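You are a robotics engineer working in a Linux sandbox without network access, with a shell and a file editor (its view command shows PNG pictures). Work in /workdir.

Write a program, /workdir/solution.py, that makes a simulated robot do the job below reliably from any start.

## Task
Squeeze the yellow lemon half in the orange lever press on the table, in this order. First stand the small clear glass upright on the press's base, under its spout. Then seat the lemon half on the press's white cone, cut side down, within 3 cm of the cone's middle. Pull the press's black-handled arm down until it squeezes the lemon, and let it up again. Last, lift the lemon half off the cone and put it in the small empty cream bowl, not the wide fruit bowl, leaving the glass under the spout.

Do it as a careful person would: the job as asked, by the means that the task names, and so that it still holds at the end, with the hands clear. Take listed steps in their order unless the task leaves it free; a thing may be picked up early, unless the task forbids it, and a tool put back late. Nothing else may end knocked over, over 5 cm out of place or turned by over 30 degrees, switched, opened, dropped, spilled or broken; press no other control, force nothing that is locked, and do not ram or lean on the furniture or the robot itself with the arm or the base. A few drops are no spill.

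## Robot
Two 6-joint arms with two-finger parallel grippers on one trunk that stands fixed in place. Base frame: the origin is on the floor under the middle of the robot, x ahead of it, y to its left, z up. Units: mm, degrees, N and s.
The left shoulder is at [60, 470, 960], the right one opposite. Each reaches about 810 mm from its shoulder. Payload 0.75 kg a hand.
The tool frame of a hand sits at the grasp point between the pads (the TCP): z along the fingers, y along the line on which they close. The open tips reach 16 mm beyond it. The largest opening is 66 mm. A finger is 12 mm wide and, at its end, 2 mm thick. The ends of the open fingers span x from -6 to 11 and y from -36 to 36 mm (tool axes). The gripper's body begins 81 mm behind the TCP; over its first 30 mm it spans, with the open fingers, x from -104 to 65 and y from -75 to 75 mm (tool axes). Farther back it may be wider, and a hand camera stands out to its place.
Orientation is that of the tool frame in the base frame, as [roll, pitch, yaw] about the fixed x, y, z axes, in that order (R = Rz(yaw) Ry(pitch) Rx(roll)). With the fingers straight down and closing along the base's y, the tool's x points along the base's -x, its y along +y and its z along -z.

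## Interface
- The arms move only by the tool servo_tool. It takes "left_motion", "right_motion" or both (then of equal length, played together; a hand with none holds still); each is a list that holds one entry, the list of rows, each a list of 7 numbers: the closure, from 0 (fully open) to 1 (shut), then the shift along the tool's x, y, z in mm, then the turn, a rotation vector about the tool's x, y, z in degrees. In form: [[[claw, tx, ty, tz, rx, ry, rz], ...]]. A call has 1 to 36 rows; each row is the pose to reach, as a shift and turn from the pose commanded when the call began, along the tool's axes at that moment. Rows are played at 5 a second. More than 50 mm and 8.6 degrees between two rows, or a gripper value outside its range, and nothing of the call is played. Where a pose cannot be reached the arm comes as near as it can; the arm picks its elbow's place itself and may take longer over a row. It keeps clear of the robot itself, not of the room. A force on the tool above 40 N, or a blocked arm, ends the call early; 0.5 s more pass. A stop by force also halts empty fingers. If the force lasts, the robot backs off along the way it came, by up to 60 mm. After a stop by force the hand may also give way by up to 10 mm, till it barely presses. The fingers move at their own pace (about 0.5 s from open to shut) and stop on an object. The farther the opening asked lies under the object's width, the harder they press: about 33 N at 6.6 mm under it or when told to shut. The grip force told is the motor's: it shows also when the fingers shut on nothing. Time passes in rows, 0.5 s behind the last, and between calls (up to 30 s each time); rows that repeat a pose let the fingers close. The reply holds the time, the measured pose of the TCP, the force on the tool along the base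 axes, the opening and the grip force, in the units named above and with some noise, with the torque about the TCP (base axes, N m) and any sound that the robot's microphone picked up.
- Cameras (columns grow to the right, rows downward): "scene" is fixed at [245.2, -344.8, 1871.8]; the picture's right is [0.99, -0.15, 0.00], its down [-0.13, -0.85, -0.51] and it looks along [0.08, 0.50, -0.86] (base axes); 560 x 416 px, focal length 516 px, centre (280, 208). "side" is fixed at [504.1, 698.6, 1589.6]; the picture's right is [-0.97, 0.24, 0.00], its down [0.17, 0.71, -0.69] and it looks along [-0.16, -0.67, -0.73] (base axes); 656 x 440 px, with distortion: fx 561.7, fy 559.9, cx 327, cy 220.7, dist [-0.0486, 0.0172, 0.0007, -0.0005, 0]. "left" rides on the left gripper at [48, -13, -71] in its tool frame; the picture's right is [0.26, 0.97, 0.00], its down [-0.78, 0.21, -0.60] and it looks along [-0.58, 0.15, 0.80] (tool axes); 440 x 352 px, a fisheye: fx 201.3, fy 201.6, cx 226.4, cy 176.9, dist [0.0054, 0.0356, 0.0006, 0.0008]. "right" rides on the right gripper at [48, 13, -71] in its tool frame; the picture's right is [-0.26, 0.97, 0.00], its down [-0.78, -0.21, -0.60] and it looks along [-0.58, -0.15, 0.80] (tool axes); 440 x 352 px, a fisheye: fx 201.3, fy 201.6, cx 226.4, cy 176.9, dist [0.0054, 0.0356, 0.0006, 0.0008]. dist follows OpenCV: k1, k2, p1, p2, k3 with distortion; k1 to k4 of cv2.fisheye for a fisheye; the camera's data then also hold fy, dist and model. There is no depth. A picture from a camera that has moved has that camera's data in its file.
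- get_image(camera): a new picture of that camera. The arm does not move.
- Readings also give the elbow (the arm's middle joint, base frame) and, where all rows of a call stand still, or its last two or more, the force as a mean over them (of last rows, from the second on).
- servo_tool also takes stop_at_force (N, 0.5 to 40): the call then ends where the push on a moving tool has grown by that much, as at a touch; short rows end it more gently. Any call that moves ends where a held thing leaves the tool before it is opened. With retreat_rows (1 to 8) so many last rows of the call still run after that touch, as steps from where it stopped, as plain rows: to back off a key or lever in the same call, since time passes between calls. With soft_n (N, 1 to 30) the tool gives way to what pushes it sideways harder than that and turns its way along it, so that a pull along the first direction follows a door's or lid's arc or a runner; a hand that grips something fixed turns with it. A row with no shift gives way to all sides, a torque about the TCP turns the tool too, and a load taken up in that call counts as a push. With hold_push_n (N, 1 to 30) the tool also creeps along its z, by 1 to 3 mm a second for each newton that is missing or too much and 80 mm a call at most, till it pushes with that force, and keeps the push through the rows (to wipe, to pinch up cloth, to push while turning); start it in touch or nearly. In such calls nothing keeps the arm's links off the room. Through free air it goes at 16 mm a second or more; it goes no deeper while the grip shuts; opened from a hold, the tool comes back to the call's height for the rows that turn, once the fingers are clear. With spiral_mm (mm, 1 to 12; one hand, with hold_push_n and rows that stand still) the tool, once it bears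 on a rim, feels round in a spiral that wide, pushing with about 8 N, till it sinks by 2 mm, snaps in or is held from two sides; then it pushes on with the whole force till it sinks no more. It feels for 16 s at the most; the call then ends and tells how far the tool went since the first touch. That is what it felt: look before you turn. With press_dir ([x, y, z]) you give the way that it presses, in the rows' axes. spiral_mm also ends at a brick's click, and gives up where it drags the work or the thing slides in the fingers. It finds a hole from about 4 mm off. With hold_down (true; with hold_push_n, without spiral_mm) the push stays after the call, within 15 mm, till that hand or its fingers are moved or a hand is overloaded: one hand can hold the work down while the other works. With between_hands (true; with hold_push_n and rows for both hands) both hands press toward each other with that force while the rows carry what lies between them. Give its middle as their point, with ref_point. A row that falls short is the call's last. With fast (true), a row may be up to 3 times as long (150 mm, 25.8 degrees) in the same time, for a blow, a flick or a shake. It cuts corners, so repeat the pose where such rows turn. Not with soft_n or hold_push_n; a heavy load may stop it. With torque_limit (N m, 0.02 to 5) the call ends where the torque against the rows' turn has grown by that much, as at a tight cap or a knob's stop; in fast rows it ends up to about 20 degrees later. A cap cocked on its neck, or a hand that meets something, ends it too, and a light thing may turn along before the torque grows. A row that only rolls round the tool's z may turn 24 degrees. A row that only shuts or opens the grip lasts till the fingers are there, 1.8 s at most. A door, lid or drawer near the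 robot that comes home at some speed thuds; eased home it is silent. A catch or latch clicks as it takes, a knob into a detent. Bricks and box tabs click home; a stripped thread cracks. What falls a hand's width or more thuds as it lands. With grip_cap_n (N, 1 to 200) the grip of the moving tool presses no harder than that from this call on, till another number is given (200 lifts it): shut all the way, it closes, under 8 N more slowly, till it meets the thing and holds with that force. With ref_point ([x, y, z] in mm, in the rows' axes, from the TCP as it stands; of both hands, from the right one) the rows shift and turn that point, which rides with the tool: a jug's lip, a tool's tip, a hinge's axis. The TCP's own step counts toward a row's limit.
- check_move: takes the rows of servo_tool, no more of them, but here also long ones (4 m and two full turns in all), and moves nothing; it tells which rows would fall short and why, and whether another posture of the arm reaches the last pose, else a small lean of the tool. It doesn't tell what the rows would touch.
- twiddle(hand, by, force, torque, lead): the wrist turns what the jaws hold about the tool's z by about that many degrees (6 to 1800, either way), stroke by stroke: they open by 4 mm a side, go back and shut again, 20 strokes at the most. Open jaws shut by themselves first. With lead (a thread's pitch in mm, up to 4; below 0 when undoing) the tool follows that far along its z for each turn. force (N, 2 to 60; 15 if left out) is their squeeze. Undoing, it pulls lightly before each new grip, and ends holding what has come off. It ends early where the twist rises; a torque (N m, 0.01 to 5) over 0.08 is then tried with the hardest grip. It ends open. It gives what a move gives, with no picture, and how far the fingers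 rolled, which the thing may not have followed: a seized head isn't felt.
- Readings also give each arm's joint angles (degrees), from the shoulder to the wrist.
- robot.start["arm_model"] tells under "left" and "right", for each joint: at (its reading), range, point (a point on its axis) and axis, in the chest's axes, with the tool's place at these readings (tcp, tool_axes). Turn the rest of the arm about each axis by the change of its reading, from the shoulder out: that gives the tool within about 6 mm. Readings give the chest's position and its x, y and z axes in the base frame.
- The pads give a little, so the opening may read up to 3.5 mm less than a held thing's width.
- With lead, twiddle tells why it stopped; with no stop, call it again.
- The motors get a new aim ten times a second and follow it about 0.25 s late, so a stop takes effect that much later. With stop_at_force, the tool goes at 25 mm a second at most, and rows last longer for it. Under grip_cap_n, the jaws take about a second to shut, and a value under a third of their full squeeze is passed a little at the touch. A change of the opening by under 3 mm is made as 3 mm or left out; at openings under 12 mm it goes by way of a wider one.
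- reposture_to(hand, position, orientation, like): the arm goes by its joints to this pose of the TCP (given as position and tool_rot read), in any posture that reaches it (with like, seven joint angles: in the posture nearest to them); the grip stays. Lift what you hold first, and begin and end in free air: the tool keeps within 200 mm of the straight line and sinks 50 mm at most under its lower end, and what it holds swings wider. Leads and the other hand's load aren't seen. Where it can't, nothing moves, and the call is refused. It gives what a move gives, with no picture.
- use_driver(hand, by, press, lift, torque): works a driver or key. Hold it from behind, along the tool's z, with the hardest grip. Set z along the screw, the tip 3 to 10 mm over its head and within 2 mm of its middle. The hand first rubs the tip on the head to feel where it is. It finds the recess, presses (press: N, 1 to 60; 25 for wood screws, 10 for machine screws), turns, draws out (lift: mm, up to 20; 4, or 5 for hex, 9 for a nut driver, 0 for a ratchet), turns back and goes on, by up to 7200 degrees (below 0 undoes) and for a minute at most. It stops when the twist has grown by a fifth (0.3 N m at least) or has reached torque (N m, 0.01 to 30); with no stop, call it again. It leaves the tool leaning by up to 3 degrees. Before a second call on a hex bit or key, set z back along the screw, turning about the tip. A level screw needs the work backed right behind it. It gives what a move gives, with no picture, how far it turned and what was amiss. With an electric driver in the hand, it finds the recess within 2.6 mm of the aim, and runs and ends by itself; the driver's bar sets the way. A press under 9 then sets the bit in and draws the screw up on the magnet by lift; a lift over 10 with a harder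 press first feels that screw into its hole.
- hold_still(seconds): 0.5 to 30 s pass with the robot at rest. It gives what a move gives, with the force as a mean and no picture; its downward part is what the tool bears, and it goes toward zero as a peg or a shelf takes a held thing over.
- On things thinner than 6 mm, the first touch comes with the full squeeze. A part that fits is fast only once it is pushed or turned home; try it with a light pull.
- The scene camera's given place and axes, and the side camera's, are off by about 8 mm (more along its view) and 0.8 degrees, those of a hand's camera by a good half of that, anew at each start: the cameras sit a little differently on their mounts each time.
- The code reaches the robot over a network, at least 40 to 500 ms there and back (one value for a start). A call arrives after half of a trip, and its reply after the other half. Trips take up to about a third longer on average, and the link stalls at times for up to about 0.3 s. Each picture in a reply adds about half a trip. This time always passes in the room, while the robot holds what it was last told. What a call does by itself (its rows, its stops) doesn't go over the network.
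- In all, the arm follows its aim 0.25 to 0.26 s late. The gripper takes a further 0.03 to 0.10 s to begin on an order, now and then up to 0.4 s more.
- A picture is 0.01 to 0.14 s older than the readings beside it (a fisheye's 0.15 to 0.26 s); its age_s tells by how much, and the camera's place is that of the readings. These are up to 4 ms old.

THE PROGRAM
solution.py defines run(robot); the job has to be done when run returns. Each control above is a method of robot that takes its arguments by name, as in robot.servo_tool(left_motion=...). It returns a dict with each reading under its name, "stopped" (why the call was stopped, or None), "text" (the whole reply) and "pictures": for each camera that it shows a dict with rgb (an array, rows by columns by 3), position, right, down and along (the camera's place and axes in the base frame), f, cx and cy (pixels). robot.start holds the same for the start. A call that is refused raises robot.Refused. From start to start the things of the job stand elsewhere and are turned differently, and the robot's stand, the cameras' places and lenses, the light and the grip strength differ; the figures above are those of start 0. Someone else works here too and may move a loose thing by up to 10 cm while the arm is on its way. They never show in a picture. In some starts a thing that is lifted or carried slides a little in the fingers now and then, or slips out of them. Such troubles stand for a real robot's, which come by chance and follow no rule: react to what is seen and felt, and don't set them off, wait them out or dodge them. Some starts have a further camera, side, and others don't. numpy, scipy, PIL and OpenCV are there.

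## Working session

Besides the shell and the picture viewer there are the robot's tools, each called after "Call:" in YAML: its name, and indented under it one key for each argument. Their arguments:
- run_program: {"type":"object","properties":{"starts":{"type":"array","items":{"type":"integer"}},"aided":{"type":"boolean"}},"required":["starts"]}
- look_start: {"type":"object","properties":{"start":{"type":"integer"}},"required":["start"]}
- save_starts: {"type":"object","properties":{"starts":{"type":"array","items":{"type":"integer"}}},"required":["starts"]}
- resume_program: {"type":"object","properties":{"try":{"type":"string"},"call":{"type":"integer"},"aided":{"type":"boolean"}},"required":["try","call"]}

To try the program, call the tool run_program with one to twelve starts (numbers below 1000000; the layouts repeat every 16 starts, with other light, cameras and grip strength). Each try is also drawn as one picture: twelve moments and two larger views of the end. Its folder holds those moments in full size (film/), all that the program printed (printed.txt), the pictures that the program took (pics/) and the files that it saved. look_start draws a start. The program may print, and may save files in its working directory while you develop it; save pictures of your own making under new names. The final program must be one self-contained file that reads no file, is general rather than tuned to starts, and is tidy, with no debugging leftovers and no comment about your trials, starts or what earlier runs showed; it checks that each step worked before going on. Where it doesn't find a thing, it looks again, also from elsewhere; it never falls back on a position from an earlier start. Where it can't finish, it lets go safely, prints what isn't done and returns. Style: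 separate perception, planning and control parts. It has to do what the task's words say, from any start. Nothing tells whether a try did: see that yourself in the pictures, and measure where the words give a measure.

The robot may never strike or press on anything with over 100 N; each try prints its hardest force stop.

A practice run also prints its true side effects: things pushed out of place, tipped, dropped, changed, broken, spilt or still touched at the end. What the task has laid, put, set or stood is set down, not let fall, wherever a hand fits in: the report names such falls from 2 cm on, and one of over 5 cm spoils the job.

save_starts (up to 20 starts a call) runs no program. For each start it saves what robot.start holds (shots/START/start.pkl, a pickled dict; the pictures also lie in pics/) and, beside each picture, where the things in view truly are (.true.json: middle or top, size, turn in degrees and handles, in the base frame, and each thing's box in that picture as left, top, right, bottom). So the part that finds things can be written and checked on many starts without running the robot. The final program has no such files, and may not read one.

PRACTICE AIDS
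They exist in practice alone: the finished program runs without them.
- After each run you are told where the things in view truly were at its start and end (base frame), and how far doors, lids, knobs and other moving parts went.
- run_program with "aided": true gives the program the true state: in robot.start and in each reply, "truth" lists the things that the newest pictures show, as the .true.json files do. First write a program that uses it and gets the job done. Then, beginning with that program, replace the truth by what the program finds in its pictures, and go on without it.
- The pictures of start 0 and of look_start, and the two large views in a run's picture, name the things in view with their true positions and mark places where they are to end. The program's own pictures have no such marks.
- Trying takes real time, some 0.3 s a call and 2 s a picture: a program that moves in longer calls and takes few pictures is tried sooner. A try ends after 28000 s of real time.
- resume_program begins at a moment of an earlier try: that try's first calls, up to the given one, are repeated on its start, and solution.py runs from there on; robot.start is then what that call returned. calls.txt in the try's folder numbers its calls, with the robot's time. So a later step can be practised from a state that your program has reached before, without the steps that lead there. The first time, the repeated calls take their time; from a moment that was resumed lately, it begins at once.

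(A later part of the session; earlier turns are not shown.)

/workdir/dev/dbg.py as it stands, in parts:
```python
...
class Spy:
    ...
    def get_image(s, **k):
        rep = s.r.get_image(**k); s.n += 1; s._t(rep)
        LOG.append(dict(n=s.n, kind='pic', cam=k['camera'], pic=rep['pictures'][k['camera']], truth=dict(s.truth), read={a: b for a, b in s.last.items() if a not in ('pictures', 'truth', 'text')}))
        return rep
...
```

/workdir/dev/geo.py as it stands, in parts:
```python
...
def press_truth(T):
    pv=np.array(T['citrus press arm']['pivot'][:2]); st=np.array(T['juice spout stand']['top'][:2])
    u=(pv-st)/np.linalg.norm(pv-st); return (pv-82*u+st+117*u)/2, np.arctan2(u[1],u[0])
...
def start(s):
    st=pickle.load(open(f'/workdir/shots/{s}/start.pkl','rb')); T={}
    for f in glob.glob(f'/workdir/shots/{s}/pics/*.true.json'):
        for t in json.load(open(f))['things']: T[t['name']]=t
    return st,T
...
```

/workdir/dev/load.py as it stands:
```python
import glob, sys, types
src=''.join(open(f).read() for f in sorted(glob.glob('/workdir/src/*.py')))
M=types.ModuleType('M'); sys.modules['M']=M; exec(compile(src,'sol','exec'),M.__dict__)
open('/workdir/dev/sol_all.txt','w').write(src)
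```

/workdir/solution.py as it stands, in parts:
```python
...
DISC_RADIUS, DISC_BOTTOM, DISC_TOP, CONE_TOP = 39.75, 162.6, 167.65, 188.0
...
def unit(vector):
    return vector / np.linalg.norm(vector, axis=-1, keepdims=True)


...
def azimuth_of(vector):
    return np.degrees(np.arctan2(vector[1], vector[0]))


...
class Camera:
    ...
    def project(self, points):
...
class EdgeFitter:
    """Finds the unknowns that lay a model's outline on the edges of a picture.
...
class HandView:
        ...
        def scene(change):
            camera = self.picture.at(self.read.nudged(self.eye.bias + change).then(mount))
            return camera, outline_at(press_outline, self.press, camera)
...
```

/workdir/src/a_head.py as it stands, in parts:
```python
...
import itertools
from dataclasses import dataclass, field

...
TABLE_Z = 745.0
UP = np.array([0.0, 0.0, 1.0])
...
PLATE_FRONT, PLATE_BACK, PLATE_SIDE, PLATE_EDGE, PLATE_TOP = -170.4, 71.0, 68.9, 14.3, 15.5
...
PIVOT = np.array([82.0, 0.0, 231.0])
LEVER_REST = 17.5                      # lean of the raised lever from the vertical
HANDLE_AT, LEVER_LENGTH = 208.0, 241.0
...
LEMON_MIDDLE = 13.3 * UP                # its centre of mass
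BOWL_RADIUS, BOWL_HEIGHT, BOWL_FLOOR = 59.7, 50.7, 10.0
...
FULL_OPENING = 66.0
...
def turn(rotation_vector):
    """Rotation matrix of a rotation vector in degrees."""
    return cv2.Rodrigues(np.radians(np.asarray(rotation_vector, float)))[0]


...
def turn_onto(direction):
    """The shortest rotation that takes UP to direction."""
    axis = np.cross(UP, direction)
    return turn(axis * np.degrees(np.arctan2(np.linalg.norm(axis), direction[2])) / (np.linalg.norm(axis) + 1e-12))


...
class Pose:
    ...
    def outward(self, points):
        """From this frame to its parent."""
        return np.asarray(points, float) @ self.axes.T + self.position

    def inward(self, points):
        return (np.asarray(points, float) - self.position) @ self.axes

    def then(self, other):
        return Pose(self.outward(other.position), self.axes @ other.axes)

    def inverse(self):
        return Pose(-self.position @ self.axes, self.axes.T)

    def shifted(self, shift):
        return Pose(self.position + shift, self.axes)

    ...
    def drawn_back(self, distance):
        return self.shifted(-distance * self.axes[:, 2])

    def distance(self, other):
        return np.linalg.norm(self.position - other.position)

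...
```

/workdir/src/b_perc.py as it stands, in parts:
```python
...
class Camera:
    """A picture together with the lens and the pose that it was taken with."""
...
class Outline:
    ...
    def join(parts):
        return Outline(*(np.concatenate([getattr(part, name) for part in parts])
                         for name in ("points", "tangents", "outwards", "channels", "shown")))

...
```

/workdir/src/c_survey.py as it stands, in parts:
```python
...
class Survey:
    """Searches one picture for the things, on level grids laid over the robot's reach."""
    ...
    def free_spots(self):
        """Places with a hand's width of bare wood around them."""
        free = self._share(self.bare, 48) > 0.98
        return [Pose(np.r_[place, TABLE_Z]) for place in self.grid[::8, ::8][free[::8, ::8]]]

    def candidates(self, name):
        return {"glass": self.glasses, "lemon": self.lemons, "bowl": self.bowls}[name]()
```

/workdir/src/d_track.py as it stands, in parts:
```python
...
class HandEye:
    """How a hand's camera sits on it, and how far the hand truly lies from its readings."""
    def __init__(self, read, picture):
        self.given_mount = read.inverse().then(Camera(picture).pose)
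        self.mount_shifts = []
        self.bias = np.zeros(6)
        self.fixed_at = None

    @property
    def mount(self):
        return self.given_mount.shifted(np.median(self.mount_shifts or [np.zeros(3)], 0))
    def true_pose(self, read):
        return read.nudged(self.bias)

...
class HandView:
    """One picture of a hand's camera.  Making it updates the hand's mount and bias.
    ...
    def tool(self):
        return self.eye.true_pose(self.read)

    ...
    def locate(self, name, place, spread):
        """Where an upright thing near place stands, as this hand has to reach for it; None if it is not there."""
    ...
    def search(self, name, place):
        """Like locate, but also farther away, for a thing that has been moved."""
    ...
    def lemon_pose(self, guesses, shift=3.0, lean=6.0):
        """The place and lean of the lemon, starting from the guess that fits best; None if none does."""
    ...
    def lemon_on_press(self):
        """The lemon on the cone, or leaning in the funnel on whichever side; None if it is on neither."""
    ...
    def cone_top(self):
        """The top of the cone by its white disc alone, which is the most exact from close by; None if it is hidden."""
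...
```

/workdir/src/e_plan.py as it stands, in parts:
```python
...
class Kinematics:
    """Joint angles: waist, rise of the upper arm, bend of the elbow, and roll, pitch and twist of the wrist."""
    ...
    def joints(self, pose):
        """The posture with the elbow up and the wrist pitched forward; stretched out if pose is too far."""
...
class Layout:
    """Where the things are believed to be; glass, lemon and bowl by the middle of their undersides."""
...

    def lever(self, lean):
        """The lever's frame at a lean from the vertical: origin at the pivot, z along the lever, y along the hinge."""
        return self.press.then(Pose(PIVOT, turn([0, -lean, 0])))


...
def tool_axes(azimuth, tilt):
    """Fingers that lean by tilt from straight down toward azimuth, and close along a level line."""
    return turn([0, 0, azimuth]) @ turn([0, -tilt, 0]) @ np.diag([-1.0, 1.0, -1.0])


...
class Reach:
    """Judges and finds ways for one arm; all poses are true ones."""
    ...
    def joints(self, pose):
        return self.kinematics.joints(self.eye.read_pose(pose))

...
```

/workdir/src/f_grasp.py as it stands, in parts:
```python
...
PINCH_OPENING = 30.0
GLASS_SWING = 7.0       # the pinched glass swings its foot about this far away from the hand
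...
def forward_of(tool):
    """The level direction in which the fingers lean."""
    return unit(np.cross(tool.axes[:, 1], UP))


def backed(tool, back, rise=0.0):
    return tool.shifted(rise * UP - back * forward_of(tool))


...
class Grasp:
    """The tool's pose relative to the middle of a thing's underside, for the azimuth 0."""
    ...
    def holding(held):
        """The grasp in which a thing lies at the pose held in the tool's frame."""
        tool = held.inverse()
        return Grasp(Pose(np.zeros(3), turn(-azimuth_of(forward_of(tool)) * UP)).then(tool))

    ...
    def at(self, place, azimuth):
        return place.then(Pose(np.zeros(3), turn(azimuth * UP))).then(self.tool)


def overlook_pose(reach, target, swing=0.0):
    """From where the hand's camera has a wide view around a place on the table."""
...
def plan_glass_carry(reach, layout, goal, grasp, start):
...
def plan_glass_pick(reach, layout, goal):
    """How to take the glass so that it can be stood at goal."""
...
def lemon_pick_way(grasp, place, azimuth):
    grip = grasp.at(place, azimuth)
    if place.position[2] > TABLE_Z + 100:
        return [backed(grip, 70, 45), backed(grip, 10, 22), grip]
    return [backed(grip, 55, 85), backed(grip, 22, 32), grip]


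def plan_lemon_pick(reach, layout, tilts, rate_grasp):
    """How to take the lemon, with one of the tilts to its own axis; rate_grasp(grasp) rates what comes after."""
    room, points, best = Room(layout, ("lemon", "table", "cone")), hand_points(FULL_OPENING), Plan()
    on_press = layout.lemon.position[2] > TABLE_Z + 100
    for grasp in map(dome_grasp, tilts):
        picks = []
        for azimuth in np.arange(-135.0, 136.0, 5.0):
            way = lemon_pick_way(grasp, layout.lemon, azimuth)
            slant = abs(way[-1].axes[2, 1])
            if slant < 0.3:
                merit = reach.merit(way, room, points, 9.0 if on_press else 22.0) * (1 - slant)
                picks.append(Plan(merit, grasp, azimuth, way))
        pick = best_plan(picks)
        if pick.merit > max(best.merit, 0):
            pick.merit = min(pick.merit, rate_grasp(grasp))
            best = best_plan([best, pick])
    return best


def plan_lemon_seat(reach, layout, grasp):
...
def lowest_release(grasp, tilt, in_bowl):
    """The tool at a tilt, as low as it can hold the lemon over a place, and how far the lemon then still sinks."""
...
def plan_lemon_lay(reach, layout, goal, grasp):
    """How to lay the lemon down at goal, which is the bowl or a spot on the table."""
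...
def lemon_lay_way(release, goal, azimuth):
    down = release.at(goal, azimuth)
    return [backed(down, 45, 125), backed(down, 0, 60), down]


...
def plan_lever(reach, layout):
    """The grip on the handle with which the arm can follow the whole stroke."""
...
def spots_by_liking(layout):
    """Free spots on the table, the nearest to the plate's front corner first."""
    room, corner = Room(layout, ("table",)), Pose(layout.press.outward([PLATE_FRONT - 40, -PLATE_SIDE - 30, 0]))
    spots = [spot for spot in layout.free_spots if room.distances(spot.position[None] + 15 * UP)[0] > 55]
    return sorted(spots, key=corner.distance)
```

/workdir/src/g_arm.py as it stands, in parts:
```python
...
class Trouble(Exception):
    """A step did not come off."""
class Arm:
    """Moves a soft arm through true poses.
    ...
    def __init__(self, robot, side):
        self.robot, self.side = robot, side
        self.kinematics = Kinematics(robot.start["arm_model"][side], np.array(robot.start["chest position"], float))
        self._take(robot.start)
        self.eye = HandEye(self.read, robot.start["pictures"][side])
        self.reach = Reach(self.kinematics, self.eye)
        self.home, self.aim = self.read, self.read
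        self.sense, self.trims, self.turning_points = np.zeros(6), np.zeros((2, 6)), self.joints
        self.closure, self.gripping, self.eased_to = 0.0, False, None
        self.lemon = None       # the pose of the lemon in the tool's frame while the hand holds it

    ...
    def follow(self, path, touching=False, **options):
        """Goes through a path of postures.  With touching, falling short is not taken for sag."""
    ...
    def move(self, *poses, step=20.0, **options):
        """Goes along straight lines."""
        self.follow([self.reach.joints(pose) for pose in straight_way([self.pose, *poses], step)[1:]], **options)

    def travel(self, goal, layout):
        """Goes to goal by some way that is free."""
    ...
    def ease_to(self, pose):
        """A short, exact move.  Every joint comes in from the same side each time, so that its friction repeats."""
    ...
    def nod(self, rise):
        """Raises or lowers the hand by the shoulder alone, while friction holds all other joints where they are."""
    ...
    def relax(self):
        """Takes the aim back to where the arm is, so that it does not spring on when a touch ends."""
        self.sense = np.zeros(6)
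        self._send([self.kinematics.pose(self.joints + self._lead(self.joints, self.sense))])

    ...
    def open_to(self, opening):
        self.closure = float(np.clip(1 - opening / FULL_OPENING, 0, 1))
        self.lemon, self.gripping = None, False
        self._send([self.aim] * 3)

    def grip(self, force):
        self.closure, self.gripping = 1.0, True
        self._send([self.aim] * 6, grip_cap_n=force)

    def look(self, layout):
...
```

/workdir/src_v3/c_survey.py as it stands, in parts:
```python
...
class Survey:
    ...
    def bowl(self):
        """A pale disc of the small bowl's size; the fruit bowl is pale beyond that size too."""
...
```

```bash
cd /workdir && cat > src/h_job.py <<'E'
# ======================================================================================
# Control: finding things and handling them
# ======================================================================================

class Lost(Trouble):
    """A thing is not where it was believed to be."""

    def __init__(self, name):
        super().__init__(f"the {name} is not where it was")
        self.name = name


class Lookout:
    """Keeps the layout up to date, and looks again from elsewhere for what is missing."""

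    def __init__(self, robot, arms):
        self.robot, self.arms = robot, arms
        self.layout = None
        self.misses = []        # (name, place) where a hand looked in vain

    def _fixed_surveys(self):
        for name in ("scene", "side"):
            if name in self.robot.start["pictures"]:
                yield Survey(Camera(self.robot.get_image(camera=name)["pictures"][name]))

    def _surveys_from_home(self):
        for arm, azimuth in zip(self.arms, (-45, 45)):
            arm.move(Pose(arm.home.position, tool_axes(azimuth, 10)))
            yield Survey(Camera(self.robot.get_image(camera=arm.side)["pictures"][arm.side]))

    def find_press(self):
        for survey in itertools.chain(self._fixed_surveys(), self._surveys_from_home()):
            press = survey.press()
            if press is not None:
                places = {name: next(iter(survey.candidates(name)), None) for name in HandView.SHAPES}
                self.layout = Layout(press, **places)
                self._note_table(survey, np.zeros(3))
                return
        raise Trouble("the press was not found")

    def _note_table(self, survey, shift):
        layout, clutter = self.layout, survey.clutter() + shift[:2]
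        for thing in filter(None, (layout.press, layout.glass, layout.lemon, layout.bowl)):
            clutter = clutter[np.linalg.norm(clutter - thing.position[:2], axis=1) > 65]
        layout.clutter, layout.free_spots = clutter, [spot.shifted(shift) for spot in survey.free_spots()]

    def overlook(self, arm):
        """Shows the press to a hand, which ties its readings to the world."""
        for swing in (0, -25, 25):
            arm.travel(overlook_pose(arm.reach, self.layout.press.position, swing), self.layout)
            view = arm.look(self.layout)
            if view.sees_press:
                return view
        raise Lost("press")

    def park(self, arm):
        if arm.read.distance(arm.home) > 30:
            arm.travel(arm.eye.true_pose(arm.home), self.layout)

    def _surveys(self, around):
        """Ever new views of the table, each with the shift from its own frame to the world."""
        layout = self.layout
        for arm in self.arms:
            self.park(arm)
        for survey in self._fixed_surveys():
            press = survey.press()
            if press is not None and press.distance(layout.press) > 55:
                layout.press = press
                for arm in self.arms:
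                    arm.eye.forget()
            yield survey, np.zeros(3) if press is None else layout.press.position - press.position
        for arm in sorted(self.arms, key=lambda arm: abs(arm.home.position[1] - around.position[1])):
            self.overlook(arm)
            for swing in (0, 25):
                arm.travel(overlook_pose(arm.reach, around.position, swing), layout)
                yield Survey(arm.look(layout).camera), np.zeros(3)
            self.park(arm)

    def find_again(self, name):
        """Searches for a thing anew; places where a hand has already looked for it in vain come last."""
        layout, doubtful = self.layout, []
        last = getattr(layout, name)
        if name == "press":
            next(self._surveys(last))
            return
        if name == "lemon":
            layout.lemon = None
            layout.lemon = self.overlook(self.arms[0]).lemon_on_press()
            if layout.lemon is not None:
                return
        for survey, shift in self._surveys(last or layout.stand):
            for place in (candidate.shifted(shift) for candidate in survey.candidates(name)):
                if name == "glass" and last is not None and place.distance(last) > 190:
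                    continue
                misses = sum(missed == name and place.distance(spot) < 25 for missed, spot in self.misses)
                doubtful.append((misses, len(doubtful), place))
                if not misses:
                    setattr(layout, name, layout.supported(place))
                    self._note_table(survey, shift)
                    return
        if not doubtful:
            raise Trouble(f"the {name} was not found")
        setattr(layout, name, layout.supported(min(doubtful)[2]))

    def see(self, arm, name):
        """Finds a thing with a hand's camera from near by."""
        layout, view = self.layout, arm.look(self.layout)
        place = getattr(layout, name)
        if name == "lemon" and layout.on_press(place):
            seen = view.lemon_on_press()
        else:
            seen = view.search(name, place)
        if seen is None:
            self.misses.append((name, place))
            raise Lost(name)
        setattr(layout, name, seen)
        return seen

    def confirm(self, arm, name):
        """Looks once more from close up; tells whether the thing is still where it was seen."""
        layout, view = self.layout, arm.look(self.layout)
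        place = getattr(layout, name)
        if name == "lemon" and layout.on_press(place):
            seen = view.lemon_pose([place], 2.5, 3.0)
        else:
            seen = view.locate(name, place, 4.0)
        if seen is None or seen.distance(place) > 10:
            return False
        setattr(layout, name, seen)
        return True


class Handling:
    """Takes hold of the glass, the lemon and the lever, and lets go of them."""

    def __init__(self, lookout):
        self.lookout, self.layout = lookout, lookout.layout

    def _come_near(self, arm, name, planner, way_of):
        """Goes to the last stop before a thing, and follows it if it is moved; gives the plan from there on."""
        if arm.eye.fixed_at is None:
            self.lookout.overlook(arm)
        for _ in range(4):
            plan, planned_for = planner(), getattr(self.layout, name)
            if plan.merit < 0:
                raise Trouble(f"the {arm.side} hand cannot get at the {name}")
            arm.travel(plan.way[0], self.layout)
            seen = self.lookout.see(arm, name)
            if seen.distance(planned_for) > 24 or abs(seen.lean - planned_for.lean) > 10:
                continue
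            way = way_of(plan.grasp, seen, plan.azimuth)
            if name == "glass":
                arm.open_to(PINCH_OPENING)
            arm.move(way[1], step=14)
            if self.lookout.confirm(arm, name):
                return replace(plan, way=way_of(plan.grasp, getattr(self.layout, name), plan.azimuth))
            arm.move(way[0], step=14)
            self.lookout.see(arm, name)
        raise Lost(name)

    def carry_glass(self, arm, goal):
        layout = self.layout
        pick = self._come_near(arm, "glass", lambda: plan_glass_pick(arm.reach, layout, goal), glass_pick_way)
        carry = plan_glass_carry(arm.reach, layout, goal, pick.grasp, pick.way[-1])
        if carry.merit < 0:
            raise Trouble("the glass cannot be carried from where it stands")
        try:
            arm.move(pick.way[-1], step=9, touching=True)
            arm.grip(25)
            self._feel_glass(arm)
            for pose, step in zip(carry.way, (8, 12, 8, 8)):
                if arm.pose.distance(pose) > 3:
                    arm.move(pose, step=step)
                    self._feel_glass(arm)
                    arm.look(layout)
        finally:
            self._stand_glass(arm, pick.grasp)
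        arm.move(backed(arm.pose, 40, 25))
        self.lookout.see(arm, "glass")

    @staticmethod
    def _feel_glass(arm):
        if not 1.5 < arm.opening < 14:
            raise Lost("glass")

    def _stand_glass(self, arm, grasp):
        """Stands the glass on what is under it, and draws the hand out."""
        glass = arm.pose.then(grasp.tool.inverse())
        if arm.gripping:
            self.layout.glass = self.layout.supported(glass.shifted(GLASS_SWING * forward_of(arm.pose)))
            if arm.opening > 1.5:
                arm.move(arm.pose.shifted((self.layout.glass.position[2] - glass.position[2] - 1) * UP),
                         step=3, touching=True)
                arm.relax()
            arm.open_to(17)
        arm.move(arm.pose.drawn_back(60), step=10)
        arm.open_to(FULL_OPENING)

    def take_lemon(self, arm, planner):
        layout = self.layout
        plan = self._come_near(arm, "lemon", planner, lemon_pick_way)
        if layout.on_press(layout.lemon):
            self._straddle_lemon(arm, plan)
        else:
            arm.move(plan.way[-1], step=7, touching=True)
        arm.grip(20)
        if not 46 < arm.opening < 63:
            arm.open_to(FULL_OPENING)
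            raise Lost("lemon")
        arm.lemon = arm.pose.inverse().then(layout.lemon)
        arm.move(arm.pose.shifted(30 * UP), step=7)
        self.check_lemon(arm)

    def _straddle_lemon(self, arm, plan):
        """Brings the fingers down on both sides of the lemon on the press, where a brush would topple it."""
        for _ in range(5):
            arm.ease_to(plan.grasp.at(self.layout.lemon, plan.azimuth).shifted(10 * UP))
            if not self.lookout.confirm(arm, "lemon"):
                raise Lost("lemon")
            miss = plan.grasp.at(self.layout.lemon, plan.azimuth).position - arm.pose.position
            if abs(miss @ arm.pose.axes[:, 1]) < 0.9 and abs(miss @ forward_of(arm.pose)) < 2.5:
                break
        arm.nod(miss[2])

    def check_lemon(self, arm):
        """Makes sure that the hand still holds the lemon, and sees how it lies in the fingers."""
        if arm.opening < 40:
            raise Lost("lemon")
        view = arm.look(self.layout)
        seen = view.lemon_pose([view.tool.then(arm.lemon)]) or view.lemon_pose([view.tool.then(arm.lemon)], 7.0, 15.0)
        if seen is not None:
            arm.lemon = view.tool.inverse().then(seen)
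        return view, seen

    def seat_lemon(self, arm):
        """Sets the held lemon on the cone and lets go."""
        plan = plan_lemon_seat(arm.reach, self.layout, Grasp.holding(arm.lemon))
        if plan.merit < 0:
            raise Trouble("the lemon cannot be seated as it is held")
        arm.travel(plan.way[0], self.layout)
        if not self.check_lemon(arm)[0].sees_press:
            raise Lost("press")
        arm.move(self._level_over(arm, self.layout.cone.position + 14 * UP), step=12)
        self._balance_lemon(arm)
        arm.relax()
        arm.open_to(FULL_OPENING)
        self.layout.lemon = self.layout.cone
        arm.nod(16)
        arm.move(backed(arm.pose, 70, 30), step=12)

    @staticmethod
    def _level_over(arm, place):
        """The tool's pose that holds the lemon level with its cut face at place."""
        lemon = arm.pose.then(arm.lemon)
        return Pose(place, turn_onto(lemon.axes[:, 2]).T @ lemon.axes).then(arm.lemon.inverse())

    def _balance_lemon(self, arm):
        """The cone's top is a few millimetres wide, so the lemon has to touch it level and right over its middle."""
        touching = False
        for attempt in range(22):
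            view, lemon = self.check_lemon(arm)
            cone = view.cone_top()
            if lemon is None or cone is None:
                arm.ease_to(self._level_over(arm, self.layout.cone.position + 8 * UP))
                touching = False
                continue
            miss = np.linalg.norm((lemon.outward(LEMON_MIDDLE) - cone)[:2])
            gap = (lemon.position - cone) @ lemon.axes[:, 2]
            slack = 1 + attempt / 20 + 0.5 * touching
            if miss > 0.6 * slack or lemon.lean > 1.2 * slack or gap > 7:
                arm.ease_to(self._level_over(arm, cone + 3 * UP))
                touching = False
            elif touching and gap < 1.2:
                return
            else:
                arm.nod(-max(gap, 0) - 0.8)
                touching = True
        raise Trouble("the lemon could not be centred on the cone")

    def lay_lemon(self, arm, spot=None):
        """Lays the held lemon on a spot of the table or, without one, in the bowl."""
        layout = self.layout
        for _ in range(4):
            goal = spot or layout.bowl
            plan = plan_lemon_lay(arm.reach, layout, goal, Grasp.holding(arm.lemon))
            if plan.merit < 0:
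                raise Trouble("the lemon cannot be laid down as it is held")
            arm.travel(plan.way[0], layout)
            held, _ = arm.lemon, self.check_lemon(arm)
            if spot is None and self.lookout.see(arm, "bowl").distance(goal) > 24 or held.distance(arm.lemon) > 4:
                continue
            arm.move(lemon_lay_way(plan.grasp, spot or layout.bowl, plan.azimuth)[1], step=14)
            if spot is not None or self.lookout.confirm(arm, "bowl"):
                break
        else:
            raise Lost("bowl")
        way = lemon_lay_way(plan.grasp, spot or layout.bowl, plan.azimuth)
        arm.move(way[2], step=7, touching=True)
        arm.relax()
        layout.lemon = spot or layout.bowl.shifted(BOWL_FLOOR * UP)
        arm.open_to(FULL_OPENING)
        arm.move(way[1], way[0], step=12)

    def pull_lever(self, arm):
        """Squeezes the seated lemon, and tells whether the lever came to bear on it."""
        layout = self.layout
        plan = plan_lever(arm.reach, layout)
        if plan.merit < 0:
            raise Trouble("the lever is out of reach")
        arm.travel(plan.way[0], layout)
        if not layout.seated(self.lookout.see(arm, "lemon")):
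            return False
        try:
            arm.move(plan.way[1], step=12)
            arm.look(layout)
            arm.grip(15)
            if not 10 < arm.opening < 30:
                raise Trouble("the hand missed the handle")
            return self._stroke(arm, layout.lever(LEVER_REST).inverse().then(arm.pose))
        finally:
            arm.open_to(FULL_OPENING)
            arm.move(arm.pose.drawn_back(65), step=14)

    def _stroke(self, arm, grip):
        """Pulls until the lever stays behind its aim.  The pull is kept short: under it the lemon creeps off the cone."""
        def lean():
            x, _, z = self.layout.lever(0).inward(arm.pose.then(grip.inverse()).outward(HANDLE_AT * UP))
            return np.degrees(np.arctan2(-x, z))

        def swing(start, end, step):
            leans = np.linspace(start, end, int(abs(end - start) / step) + 2)[1:]
            arm.follow([arm.reach.joints(self.layout.lever(value).then(grip)) for value in leans], touching=True)
        aim = LEVER_ON_LEMON - 7
        try:
            swing(LEVER_REST, aim, 4.0)
            free_lag = np.clip(aim - lean(), -1, 2)
            while aim - lean() < free_lag + 2.6 and aim < LEVER_ON_LEMON + 14:
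                swing(aim, aim + 2, 1.5)
                aim += 2
            return abs(lean() - LEVER_ON_LEMON) < 8
        finally:
            reached = max(lean(), LEVER_REST + 7)
            swing(reached, reached - 7, 1.2)
            swing(reached - 7, LEVER_REST - 0.5, 4.0)


# ======================================================================================
# Control: the job
# ======================================================================================

class Job:
    """Each step tries once and tells whether it is done; persist repeats it."""

    TRIES = 7
    GOOD_ENOUGH = 0.4
    SEAT_TILTS, ANY_TILTS = (52, 48, 56, 44), (40, 52, 28, 16, 4, 64, 76, -8)

    def __init__(self, robot):
        self.robot = robot
        self.left, self.right = self.arms = Arm(robot, "left"), Arm(robot, "right")
        self.lookout = Lookout(robot, self.arms)
        self.layout = self.handling = None

    def look_around(self):
        if self.layout is None:
            self.lookout.find_press()
            self.layout, self.handling = self.lookout.layout, Handling(self.lookout)
        view = self.lookout.overlook(self.left)
        for name in HandView.SHAPES:
            place = getattr(self.layout, name)
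            if place is None:
                raise Lost(name)
            setattr(self.layout, name, view.locate(name, place, 10.0) or place)
        return True

    def _use(self, arm):
        for other in self.arms:
            if other is not arm:
                self.lookout.park(other)
        return arm

    def stand_glass(self):
        layout = self.layout
        arm, goal = self._route_for_glass()
        self.handling.carry_glass(self._use(arm), goal)
        return layout.glass.distance(layout.stand) < 17

    def _route_for_glass(self):
        """Which arm takes the glass, and whether straight to the spout or first to where the left one gets at it."""
        layout, routes = self.layout, []
        stopovers = (spot for spot in spots_by_liking(layout)[:12:2]
                     if plan_glass_pick(self.left.reach, replace(layout, glass=spot), layout.stand).merit > 0.5)
        for goal in itertools.chain([layout.stand], itertools.islice(stopovers, 2)):
            for arm in self.arms:
                routes.append((plan_glass_pick(arm.reach, layout, goal).merit, -len(routes), arm, goal))
                if routes[-1][0] > self.GOOD_ENOUGH:
                    return arm, goal
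        return max(routes)[2:]

    def seat_lemon(self):
        layout, arm = self.layout, self.left

        def planner():
            return plan_lemon_pick(arm.reach, layout, self.SEAT_TILTS,
                                   lambda grasp: plan_lemon_seat(arm.reach, layout, grasp).merit)
        if arm.lemon is None and planner().merit > 0.15:
            self.handling.take_lemon(self._use(arm), planner)
        if arm.lemon is None or not 35 < Grasp.holding(arm.lemon).tilt < 65:
            self._shift_lemon()
            return False
        self.handling.seat_lemon(arm)
        return layout.seated(self.lookout.see(arm, "lemon"))

    def _shift_lemon(self):
        """Lays the lemon on a free spot from where the left hand can take it well."""
        layout = self.layout
        for spot in spots_by_liking(layout)[:24:2]:
            if plan_lemon_pick(self.left.reach, replace(layout, lemon=spot), self.SEAT_TILTS, lambda _: 1).merit < 0.6:
                continue
            for arm in self.arms:
                if arm.lemon is None and not self.left.lemon and self._planner_for_laying(arm, spot)().merit > 0.1:
                    self.handling.take_lemon(self._use(arm), self._planner_for_laying(arm, spot))
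                if arm.lemon is not None:
                    self.handling.lay_lemon(arm, spot)
                    self.lookout.see(arm, "lemon")
                    return
        raise Trouble("no hand can get at the lemon")

    def _planner_for_laying(self, arm, spot=None):
        layout = self.layout
        return lambda: plan_lemon_pick(arm.reach, layout, self.ANY_TILTS, lambda grasp: plan_lemon_lay(
            arm.reach, layout, spot or layout.bowl, grasp).merit)

    def squeeze_lemon(self):
        if not self.layout.seated(self.layout.lemon):
            self.persist(self.seat_lemon)
        squeezed = self.handling.pull_lever(self._use(self.left))
        self.layout.lemon = self.left.look(self.layout).lemon_on_press() or self.layout.lemon
        return squeezed

    def bowl_lemon(self):
        layout, arm = self.layout, self.left
        if arm.lemon is None:
            if self._planner_for_laying(arm)().merit < 0:
                self._shift_lemon()
            self.handling.take_lemon(self._use(arm), self._planner_for_laying(arm))
        self.handling.lay_lemon(arm)
        lemons = Survey(arm.look(layout).camera).lemons(BOWL_FLOOR)
        if not any(lemon.distance(layout.bowl) < 40 for lemon in lemons):
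            self.lookout.find_again("lemon")
        return layout.lemon.distance(layout.bowl) < 40

    def persist(self, step):
        """Repeats a step until it is done, and searches for whatever gets lost meanwhile."""
        lost, reason = None, "it did not come off"
        for _ in range(self.TRIES):
            try:
                if lost is not None:
                    self.lookout.find_again(lost)
                    lost = None
                if step():
                    return
            except (Trouble, self.robot.Refused) as trouble:
                reason = str(trouble)
                print(f"{step.__name__}: {reason}")
                lost = self._recover() or getattr(trouble, "name", lost)
        raise Trouble(reason)

    def _recover(self):
        """Frees the hands after a trouble; tells if the lemon has slipped out of one."""
        lost = None
        for arm in self.arms:
            if arm.lemon is not None and arm.opening < 40:
                arm.open_to(FULL_OPENING)
                lost = "lemon"
        return lost

    def finish(self):
        """Lays down whatever is still held, and takes both hands clear."""
        for arm in self.arms:
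            if arm.lemon is not None:
                self.handling.lay_lemon(arm, next(iter(spots_by_liking(self.layout)), None))
            self.lookout.park(arm)


def run(robot):
    job = Job(robot)
    steps = [("find the things", job.look_around),
             ("stand the glass under the spout", job.stand_glass),
             ("seat the lemon half on the cone", job.seat_lemon),
             ("squeeze the lemon half", job.squeeze_lemon),
             ("put the lemon half in the small bowl", job.bowl_lemon)]
    try:
        while steps:
            job.persist(steps[0][1])
            steps.pop(0)
    except (Trouble, robot.Refused) as trouble:
        print(f"Not done: {'; '.join(name for name, _ in steps)} ({trouble}).")
    try:
        if job.layout is not None:
            job.finish()
    except (Trouble, robot.Refused) as trouble:
        print(f"Not done: taking the hands clear ({trouble}).")
E
python3 - <<'E'
p='/workdir/src/a_head.py'; s=open(p).read()
s=s.replace("from dataclasses import dataclass, field","from dataclasses import dataclass, field, replace")
s=s.replace("LEVER_REST = 17.5                      # lean of the raised lever from the vertical","LEVER_REST, LEVER_ON_LEMON = 17.5, 79.0     # the lever's lean from the vertical")
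open(p,'w').write(s)
p='/workdir/src/d_track.py'; s=open(p).read()
s=s.replace('''        self.bias = np.zeros(6)
        self.fixed_at = None

    @property
    def mount''','''        self.bias, self.fixed_at = np.zeros(6), None

    def forget(self):
        self.bias, self.fixed_at = np.zeros(6), None

    @property
    def mount''')
open(p,'w').write(s)
p='/workdir/src/e_plan.py'; s=open(p).read()
s=s.replace('''    def lever(self, lean):''','''    def supported(self, place):
        """Place, upright on the plate or on the table under it."""
        x, y, _ = self.press.inward(place.position)
        on_plate = PLATE_FRONT < x < PLATE_BACK and abs(y) < PLATE_SIDE
        return Pose(np.r_[place.position[:2], TABLE_Z + on_plate * PLATE_TOP])

    @staticmethod
    def on_press(lemon):
        return lemon.position[2] > TABLE_Z + 100

    def seated(self, lemon):
        return lemon is not None and lemon.distance(self.cone) < 8 and lemon.lean < 15

    def lever(self, lean):''')
open(p,'w').write(s)
p='/workdir/src/f_grasp.py'; s=open(p).read()
s=s.replace("if place.position[2] > TABLE_Z + 100:","if Layout.on_press(place):").replace("on_press = layout.lemon.position[2] > TABLE_Z + 100","on_press = layout.on_press(layout.lemon)")
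open(p,'w').write(s)
E
cat > dev/t13.py <<'E'
from geo import start, tile, Rot, press_truth
import numpy as np, pickle, sys, time
from load import M
np.set_printoptions(precision=0,suppress=True,linewidth=200)
def rd(r,h): return M.Pose(np.array(r[h+'_position'],float),Rot.from_euler('xyz',r[h+'_tool_rot'],degrees=True).as_matrix())
def setup(s):
    st,T=start(s); c,a=press_truth(T); f=lambda n:M.Pose(np.r_[T[n]['centre'][:2],745.])
    lay=M.Layout(M.Pose(np.r_[c,745.],M.turn([0,0,np.degrees(a)])),f('juice glass'),f('lemon half'),f('dessert bowl'))
    R={h:M.Reach(M.Kinematics(st['arm_model'][h],np.array(st['chest position'])),M.HandEye(rd(st,h),st['pictures'][h])) for h in ('left','right')}
    return st,lay,R
if __name__=='__main__':
  for s in map(int,sys.argv[1:]):
    st,lay,R=setup(s); t=time.time(); o=f'{s}'
    for h in R:
        p=M.plan_glass_pick(R[h],lay,lay.stand)
        if p.merit>0: c=M.plan_glass_carry(R[h],lay,lay.stand,p.grasp,p.way[-1]); o+=f' {h[0]} {p.merit:.2f} t{p.grasp.tilt:.0f} s{np.sign(p.grasp.tool.position[1]):.0f} az{p.azimuth:.0f}>{c.azimuth:.0f} z{c.way[0].position[2]:.0f}'
        if p.merit>.4: break
    o+=f' [{time.time()-t:.1f}s]'; lay.glass=lay.stand; r=R['left']
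    p=M.plan_lemon_pick(r,lay,M.Job.SEAT_TILTS,lambda g:M.plan_lemon_seat(r,lay,g).merit)
    if p.merit>0: c=M.plan_lemon_seat(r,lay,p.grasp); o+=f' | lemon {p.merit:.2f} t{p.grasp.tilt:.0f} az{p.azimuth:.0f}>{c.azimuth:.0f} ({c.merit:.2f})'
    lay.lemon=lay.cone; p=M.plan_lever(r,lay); o+=f' | lever {p.merit:.2f} [{time.time()-t:.1f}s]'
    p=M.plan_lemon_pick(r,lay,M.Job.ANY_TILTS,lambda g:M.plan_lemon_lay(r,lay,lay.bowl,g).merit)
    if p.merit>0: c=M.plan_lemon_lay(r,lay,lay.bowl,p.grasp); o+=f' | off {p.merit:.2f} t{p.grasp.tilt:.0f} az{p.azimuth:.0f} bowl {c.merit:.2f} t{c.grasp.tilt:.0f} drop {M.lowest_release(p.grasp,c.grasp.tilt,True)[1]}'
    print(o,f'[{time.time()-t:.1f}s]',flush=True)
E
cd dev; (python3 t13.py 0 1 2 3 4 5 6 7 > /tmp/a.txt 2>&1 & python3 t13.py 8 9 10 11 12 13 14 15 > /tmp/b.txt 2>&1; wait); cat /tmp/a.txt /tmp/b.txt
```

```text
0 l 0.77 t46 s1 az0>0 z860 [6.2s] | lemon 0.35 t44 az-90>0 (0.84) | lever 0.99 [7.7s] | off 0.83 t40 az0 bowl 0.83 t10 drop 14.0 [10.1s]
1 l 0.77 t46 s-1 az-10>-10 z860 [5.5s] | lemon 0.94 t52 az-90>-10 (0.94) | lever 0.97 [6.9s] | off 0.85 t40 az0 bowl 0.85 t10 drop 14.0 [9.2s]
2 l 0.77 t46 s1 az20>20 z860 [6.8s] | lemon 0.95 t52 az-125>-10 (0.95) | lever 0.68 [8.1s] | off 0.85 t40 az0 bowl 0.85 t10 drop 14.0 [10.1s]
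3 l 0.77 t46 s1 az20>20 z860 [6.0s] | lemon 0.94 t48 az-95>-20 (0.94) | lever 0.78 [7.4s] | off 0.85 t40 az-5 bowl 0.85 t10 drop 14.0 [9.5s]
4 l 0.77 t46 s1 az10>10 z860 [5.6s] | lemon 0.91 t56 az-80>-60 (0.95) | lever 0.95 [7.0s] | off 0.82 t40 az-5 bowl 0.82 t10 drop 14.0 [9.2s]
5 l 0.77 t46 s1 az0>0 z860 [4.5s] | lemon 0.94 t56 az-95>-60 (0.94) | lever 0.93 [5.5s] | off 0.87 t40 az0 bowl 0.87 t15 drop 12.0 [7.5s]
6 r 0.77 t46 s-1 az-10>-10 z860 [5.0s] | lemon 0.93 t48 az-90>-20 (0.94) | lever 0.95 [6.0s] | off 0.85 t40 az-5 bowl 0.85 t10 drop 14.0 [8.8s]
7 l 0.77 t46 s1 az30>30 z860 [7.7s] | lemon 0.43 t44 az-75>0 (0.86) | lever 0.98 [9.2s] | off 0.79 t40 az0 bowl 0.79 t10 drop 14.0 [12.2s]
8 l 0.77 t46 s1 az10>10 z860 [7.3s] | lemon 0.87 t52 az-75>-10 (0.94) | lever 0.97 [8.8s] | off 0.85 t40 az0 bowl 0.85 t10 drop 14.0 [11.4s]
9 l 0.75 t46 s1 az-20>0 z860 [3.4s] | lemon 0.58 t48 az-75>-20 (0.96) | lever 0.93 [5.1s] | off 0.81 t40 az0 bowl 0.81 t10 drop 14.0 [7.4s]
10 l 0.76 t46 s1 az-10>0 z860 [5.6s] | lemon 0.95 t52 az-100>-10 (0.95) | lever 0.71 [6.9s] | off 0.87 t40 az5 bowl 0.87 t15 drop 12.0 [8.9s]
11 l 0.36 t46 s1 az-40>30 z882 r 0.42 t38 s-1 az-10>30 z882 [8.0s] | lemon 0.61 t44 az5>0 (0.85) | lever 0.93 [9.5s] | off 0.87 t40 az0 bowl 0.87 t15 drop 12.0 [11.7s]
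12 l 0.49 t38 s-1 az-50>-90 z860 [7.4s] | lemon 0.81 t48 az10>-20 (0.96) | lever 0.93 [8.6s] | off 0.81 t40 az0 bowl 0.81 t10 drop 14.0 [10.8s]
13 l 0.77 t46 s1 az20>20 z860 [6.1s] | lemon 0.94 t48 az-90>-10 (0.94) | lever 0.97 [7.6s] | off 0.85 t40 az0 bowl 0.85 t10 drop 14.0 [9.7s]
14 l 0.77 t46 s1 az20>20 z860 [6.6s] | lemon 0.95 t48 az-135>-40 (0.95) | lever 0.66 [8.0s] | off 0.82 t40 az-10 bowl 0.82 t10 drop 14.0 [10.3s]
15 l 0.77 t46 s1 az0>0 z860 [6.0s] | lemon 0.86 t48 az-90>-10 (0.94) | lever 0.97 [7.5s] | off 0.83 t40 az0 bowl 0.83 t10 drop 14.0 [9.7s]
```

```bash
cd /workdir && cat > dev/dbg.py <<'E'


# ---------------------------------------------------------------- development only
import pickle, time as _time, traceback as _tb, builtins as _bi
np.set_printoptions(precision=1, suppress=True, linewidth=220)
LOG = []; TXT = []; SPY = []
def D(*a): TXT.append(' '.join(map(str, a)))
def print(*a, **k): D('PRINT', *a); _bi.print(*a, **k)
def _flush():
    pickle.dump(LOG, open('log.pkl', 'wb')); open('dbg.txt', 'w').write('\n'.join(TXT) + '\n')
def _rec(self, f):
    cam, o = self.scene(f.values)
    if LOG: LOG[-1].setdefault('fits', []).append((cam.project(o.points).astype(np.float32), f.shown, f.matched, f.values))
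    return f
_solve = EdgeFitter.solve; _refine = EdgeFitter.refine
EdgeFitter.solve = lambda self, *a, **k: _rec(self, _solve(self, *a, **k))
def _refine2(self, v, exact=False):
    f = _refine(self, v, exact)
    if exact and LOG:
        if np.any(v) and LOG[-1].get('fits'): LOG[-1]['coarse'] = LOG[-1]['fits'].pop()
        _rec(self, f)
    return f
EdgeFitter.refine = _refine2
def _cnt():
    f = LOG[-1]['fits'][-1]; return f'{f[2].sum()}/{f[1].sum()}'
class Spy:
    def __init__(s, r): s.r = r; s.start = r.start; s.Refused = r.Refused; s.truth = {}; s.n = 0; s.last = r.start; s._t(r.start); SPY.append(s)
    def _t(s, rep):
        tr = rep.get('truth'); s.fresh = set()
        for t in (tr['things'] if isinstance(tr, dict) else tr) if tr else []: s.truth[t['name']] = t; s.fresh.add(t['name'])
    def servo_tool(s, **k):
        rep = s.r.servo_tool(**k); s.n += 1; s.last = rep
        h = 'left' if 'left_motion' in k else 'right'
        LOG.append(dict(n=s.n, kind='move', args=k, read={a: b for a, b in rep.items() if a not in ('pictures', 'truth')}))
        extra = ' '.join(l for l in rep['text'].split('\n') if not l.startswith(('left_', 'right_', 'chest', 'clock', 'left joints', 'right joints')))
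        who = [f.name for f in _tb.extract_stack() if f.name not in ('_send', 'follow', 'servo_tool')][-2:]
        D(f"  #{s.n} t={rep['clock']} {h[0]} {'.'.join(who)} r{len(k[h+'_motion'][0])} p={rep[h+'_position']} F={rep[h+'_wrist_force']} w={rep[h+'_grip_width']} gf={rep[h+'_grip_force']}", ('STOP ' + str(rep['stopped'])) if rep['stopped'] else '', ('EXTRA ' + extra[:200]) if extra.strip() else '')
        return rep
    def get_image(s, **k):
        rep = s.r.get_image(**k); s.n += 1; s._t(rep)
        LOG.append(dict(n=s.n, kind='pic', cam=k['camera'], pic=rep['pictures'][k['camera']], truth=dict(s.truth), fresh=set(s.fresh), read={a: b for a, b in s.last.items() if a not in ('pictures', 'truth', 'text')}))
        if k['camera'] not in ('left', 'right'): D(f"  #{s.n} picture {k['camera']}")
        return rep
    def __getattr__(s, a): return getattr(s.r, a)
def _true_press():
    T = SPY[0].truth
    if 'citrus press arm' not in T or 'juice spout stand' not in T: return None
    pv = np.array(T['citrus press arm']['pivot'][:2]); st = np.array(T['juice spout stand']['top'][:2]); u = unit(pv - st)
    return Pose(np.r_[(pv - 82 * u + st + 117 * u) / 2, 745.], turn(azimuth_of(u) * UP))
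_N = dict(glass=('juice glass', 45), lemon=('lemon half', 18), bowl=('dessert bowl', 25.7))
def _vs(view, name, p):
    P = _true_press(); n, h = _N[name]; t = SPY[0].truth.get(n)
    if P is None or t is None: return ''
    s = f"| true{'' if n in SPY[0].fresh else '(old)'} {t['centre']} tilt {t['tilt']}"
    if p is not None: s += f" err {P.then(view.press.inverse()).outward(p.outward(h * UP)) - t['centre']}"
    return s
_hv = HandView.__init__
def _hv2(self, eye, picture, opening, press, lemon):
    LOG[-1]['state'] = dict(bias=eye.bias.copy(), shifts=list(eye.mount_shifts), fixed=eye.fixed_at and (eye.fixed_at.position, eye.fixed_at.axes), opening=opening, press=(press.position, press.axes), given=(eye.given_mount.position, eye.given_mount.axes), lemon=lemon and (lemon.position, lemon.axes))
    _hv(self, eye, picture, opening, press, lemon); T = SPY[0].truth
    D(f"  #{LOG[-1]['n']} view press={self.sees_press} {_cnt()} bias={eye.bias} mount={eye.mount.position-eye.given_mount.position} tool={self.tool.position}", *([f"G{T['juice glass']['centre']}/{T['juice glass']['tilt']}"] if opening < 15 and 'juice glass' in T else []))
HandView.__init__ = _hv2
_loc = HandView.locate
def _loc2(self, name, place, *a, **k):
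    r = _loc(self, name, place, *a, **k)
    D(f"     locate {name} {_cnt()} shift={LOG[-1]['fits'][-1][3]} -> {r and r.position}", _vs(self, name, r)); return r
HandView.locate = _loc2
_lp = HandView.lemon_pose
def _lp2(self, guesses, *a, **k):
    n = len(LOG[-1].get('fits', [])); r = _lp(self, guesses, *a, **k); fw = forward_of(self.tool); lf = np.cross(UP, fw)
    if len(guesses) > 1: LOG[-1]['fits'][n:] = LOG[-1]['fits'][-1:]
    o = ''
    if r is not None:
        d = r.outward(LEMON_MIDDLE) - self.press.outward(CONE_TOP * UP + LEMON_MIDDLE)
        o = f"held {self.tool.inward(r.position)} lean f/l {np.degrees(np.arcsin([r.axes[:,2] @ fw, r.axes[:,2] @ lf]))} vs cone f/l/u {np.array([d @ fw, d @ lf, d[2]])}"
        LOG[-1]['lemon'] = (r.position, r.axes, fw)
    D(f"     lemon_pose x{len(guesses)} {_cnt()}", o or 'None', _vs(self, 'lemon', r)); return r
HandView.lemon_pose = _lp2
_ct = HandView.cone_top
def _ct2(self):
    r = _ct(self); fw = forward_of(self.tool); d = LOG[-1]['fits'][-1][3]; LOG[-1]['cone'] = r
    D(f"     cone_top {_cnt()} f/l/u {np.array([d @ fw, d @ np.cross(UP, fw), d[2]])}", 'None' if r is None else ''); return r
HandView.cone_top = _ct2
def _wrap_plan(n):
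    f = globals()[n]
    def g(*a, **k):
        r = f(*a, **k)
        if sum(x.name == 'g' for x in _tb.extract_stack()) == 1: D(f"PLAN {n} {r.merit:.2f}", *([f"tilt {r.grasp.tilt:.0f} y {r.grasp.tool.position[1]:.0f} az {r.azimuth:.0f}"] if r.grasp else []))
        return r
    globals()[n] = g
for _n in ('plan_glass_pick', 'plan_glass_carry', 'plan_lemon_pick', 'plan_lemon_seat', 'plan_lemon_lay', 'plan_lever'): _wrap_plan(_n)
def _wrap_step(c, n):
    f = getattr(c, n)
    def h(self, *a, **k):
        D('STEP', n, *[x for x in a if isinstance(x, str)]); LOG and LOG[-1].setdefault('steps', []).append(n)
        r = f(self, *a, **k); L = self.layout
        D('END', n, r, *([f'{x} {getattr(L, x) and getattr(L, x).position}' for x in ('press', 'glass', 'lemon', 'bowl')] if L else [])); return r
    h.__name__ = n; setattr(c, n, h)
for _n in ('look_around', 'stand_glass', 'seat_lemon', 'squeeze_lemon', 'bowl_lemon', '_shift_lemon'): _wrap_step(Job, _n)
_wrap_step(Lookout, 'find_again'); _wrap_step(Handling, '_stroke')
_run = run
def run(robot):
    try: _run(Spy(robot))
    except Exception: D(_tb.format_exc()); raise
    finally: _flush(); _bi.print('cpu', round(_time.process_time()), 'calls', len(LOG))
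E
cat > dev/rl.py <<'E'
import pickle, numpy as np, io, cv2
from load import M
from geo import tile, press_truth
np.set_printoptions(precision=1,suppress=True,linewidth=200)
def log(run): return {e['n']:e for e in pickle.load(open(f'/workdir/runs/{run}/log.pkl','rb'))}
def view(e):
    S=e['state']; eye=M.HandEye.__new__(M.HandEye); eye.given_mount=M.Pose(*S['given']); eye.mount_shifts=list(S['shifts']); eye.bias=S['bias'].copy(); eye.fixed_at=S['fixed'] and M.Pose(*S['fixed'])
    return M.HandView(eye,e['pic'],S['opening'],M.Pose(*S['press']),S.get('lemon') and M.Pose(*S['lemon']))
E
cat > mk.sh <<'E'
#!/bin/sh
cd /workdir; if [ "$1" = clean ]; then cat src/*.py > solution.py; else cat src/*.py "$@" dev/dbg.py > solution.py; fi; python3 -m py_compile solution.py && python3 -m pyflakes solution.py 2>/dev/null; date
E
chmod +x mk.sh; ./mk.sh; cd dev; python3 - <<'E'
from rl import *
import time
L=log('005_start1')
for n,name,place in ((4,'glass',[475,28.5,745]),(7,'glass',[475,28.5,745]),(13,'glass',[473,28,745]),(28,'glass',[412,163,760.5]),(30,'lemon',[295,-21,745]),(32,'lemon',[280,-23,745]),(34,'lemon',[282,-22,745]),(39,'lemon',[282,-22,745])):
    t=time.time(); v=view(L[n]); r=v.locate(name,M.Pose(np.array(place,float)),10); print(n,v.sees_press,r and r.position,v.eye.bias,round(time.time()-t,1))
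t=time.time(); v=view(L[58]); r=v.lemon_on_press(); print(r and (r.outward(18*M.UP)-v.press.position,r.lean),time.time()-t)
L=log('012_start1')
for n in (2,5,39):
    t=time.time(); v=view(L[n]); r=v.lemon_on_press(); print(r and (r.outward(18*M.UP)-v.press.position,r.lean),time.time()-t)
L=log('011_start1')
for n in (1,3,5,7,9,11,13,15,17,19,21,22):
    e=L[n]; v=view(e); e['state']['lemon']=(np.array([9.8,.3,17.3]),v.tool.axes.T); t=time.time(); v=view(e); r=v.lemon_pose([v.tool.then(v.lemon)]); c=v.cone_top(); fw=M.forward_of(v.tool); lf=np.cross(M.UP,fw); d=r.outward(M.LEMON_MIDDLE)-c-M.LEMON_MIDDLE
    tt=e['truth']['lemon half']; td=np.array(tt['centre'])-[540,150,951]
    print(n,np.array([d@fw,d@lf,d[2]]),'lean',np.degrees(np.arcsin([r.axes[:,2]@fw,r.axes[:,2]@lf])),'true',np.array([td@fw,td@lf,td[2]]),tt['tilt'],c-v.press.outward(188*M.UP),round(time.time()-t,1))
E
```

```text
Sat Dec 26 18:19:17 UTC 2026
4 True [470.6  29.5 745. ] [-15.3  12.   -0.9  -2.8   2.3   0.8] 0.7
7 True [471.1  29.6 745. ] [-15.1  12.4  -1.4  -3.1   2.1   0.7] 0.6
13 True [468.9  28.3 745. ] [-17.1  11.2  -0.8  -3.5   1.8   0.7] 0.7
28 True [427.2 163.7 760.5] [-18.3  13.8  -2.5  -3.    2.7   1. ] 0.7
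30 False [280.1 -22.5 745. ] [-20.3  13.7  -2.1  -2.9   2.3   0.9] 0.3
32 False [282.7 -20.5 745. ] [-20.3  13.7   0.7  -2.9   2.3   0.9] 0.4
34 False None [-20.3  13.7  -0.3  -2.9   2.3   0.9] 0.3
39 False None [-20.3  13.7  -0.3  -2.9   2.3   0.9] 0.3
(array([ 32.2,  27.4, 185.2]), np.float64(33.101313943630736)) 3.5469398498535156
(array([ -1.4,  -0.4, 206.5]), np.float64(0.7480216583361036)) 0.7129621505737305
(array([ -0. ,   1.2, 205.3]), np.float64(0.29094567180925507)) 0.9531171321868896
(array([-43.2,   5.3, 184.8]), np.float64(45.27551022578145)) 3.5876235961914062
1 [1.9 1.2 0.5] lean [-5.6  2.2] true [-0.4  1.4  0. ] 5 [0. 0. 0.] 0.6
3 [1.7 0.1 5. ] lean [-2.7 -0.4] true [0. 0. 5.] 2 [-0.  -0.   0.1] 0.6
5 [1.7 0.8 0.9] lean [-2.8 -1. ] true [0.5 0.9 1. ] 2 [-0.  -0.   0.1] 0.6
7 [ 0.6 -1.8  8. ] lean [-3.1 -0.1] true [-1.  -1.7  8. ] 2 [-0.  -0.   0.1] 0.6
9 [1.9 1.1 1.6] lean [-2.8 -0.9] true [0.5 0.9 1. ] 2 [-0.  -0.   0.1] 0.6
11 [1.8 1.  3.2] lean [-2.7 -0.9] true [0.5 0.9 3. ] 2 [-0.  -0.   0.1] 0.6
13 [1.4 0.7 1.1] lean [-2.7 -0.4] true [0.5 0.9 1. ] 2 [-0.1 -0.   0.1] 0.6
15 [1.3 1.3 1. ] lean [-2.6 -0.4] true [-0.4  1.4  1. ] 2 [-0.1 -0.   0.1] 0.6
17 [1.7 0.4 1.7] lean [-2.7 -0.5] true [0.5 0.9 2. ] 2 [-0.  -0.   0.1] 0.8
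19 [0.5 0.7 0.2] lean [-2.6 -0.8] true [-0.9  0.5  0. ] 2 [-0.  -0.   0.1] 0.6
21 [-1.1  0.4  0. ] lean [ 0.7 -0. ] true [-0.9  0.5  0. ] 0 [-0.1 -0.   0.1] 0.6
22 [-1.1  0.5  0. ] lean [ 0.6 -0.1] true [-0.9  0.5  0. ] 0 [-0.  -0.   0.1] 0.5
```

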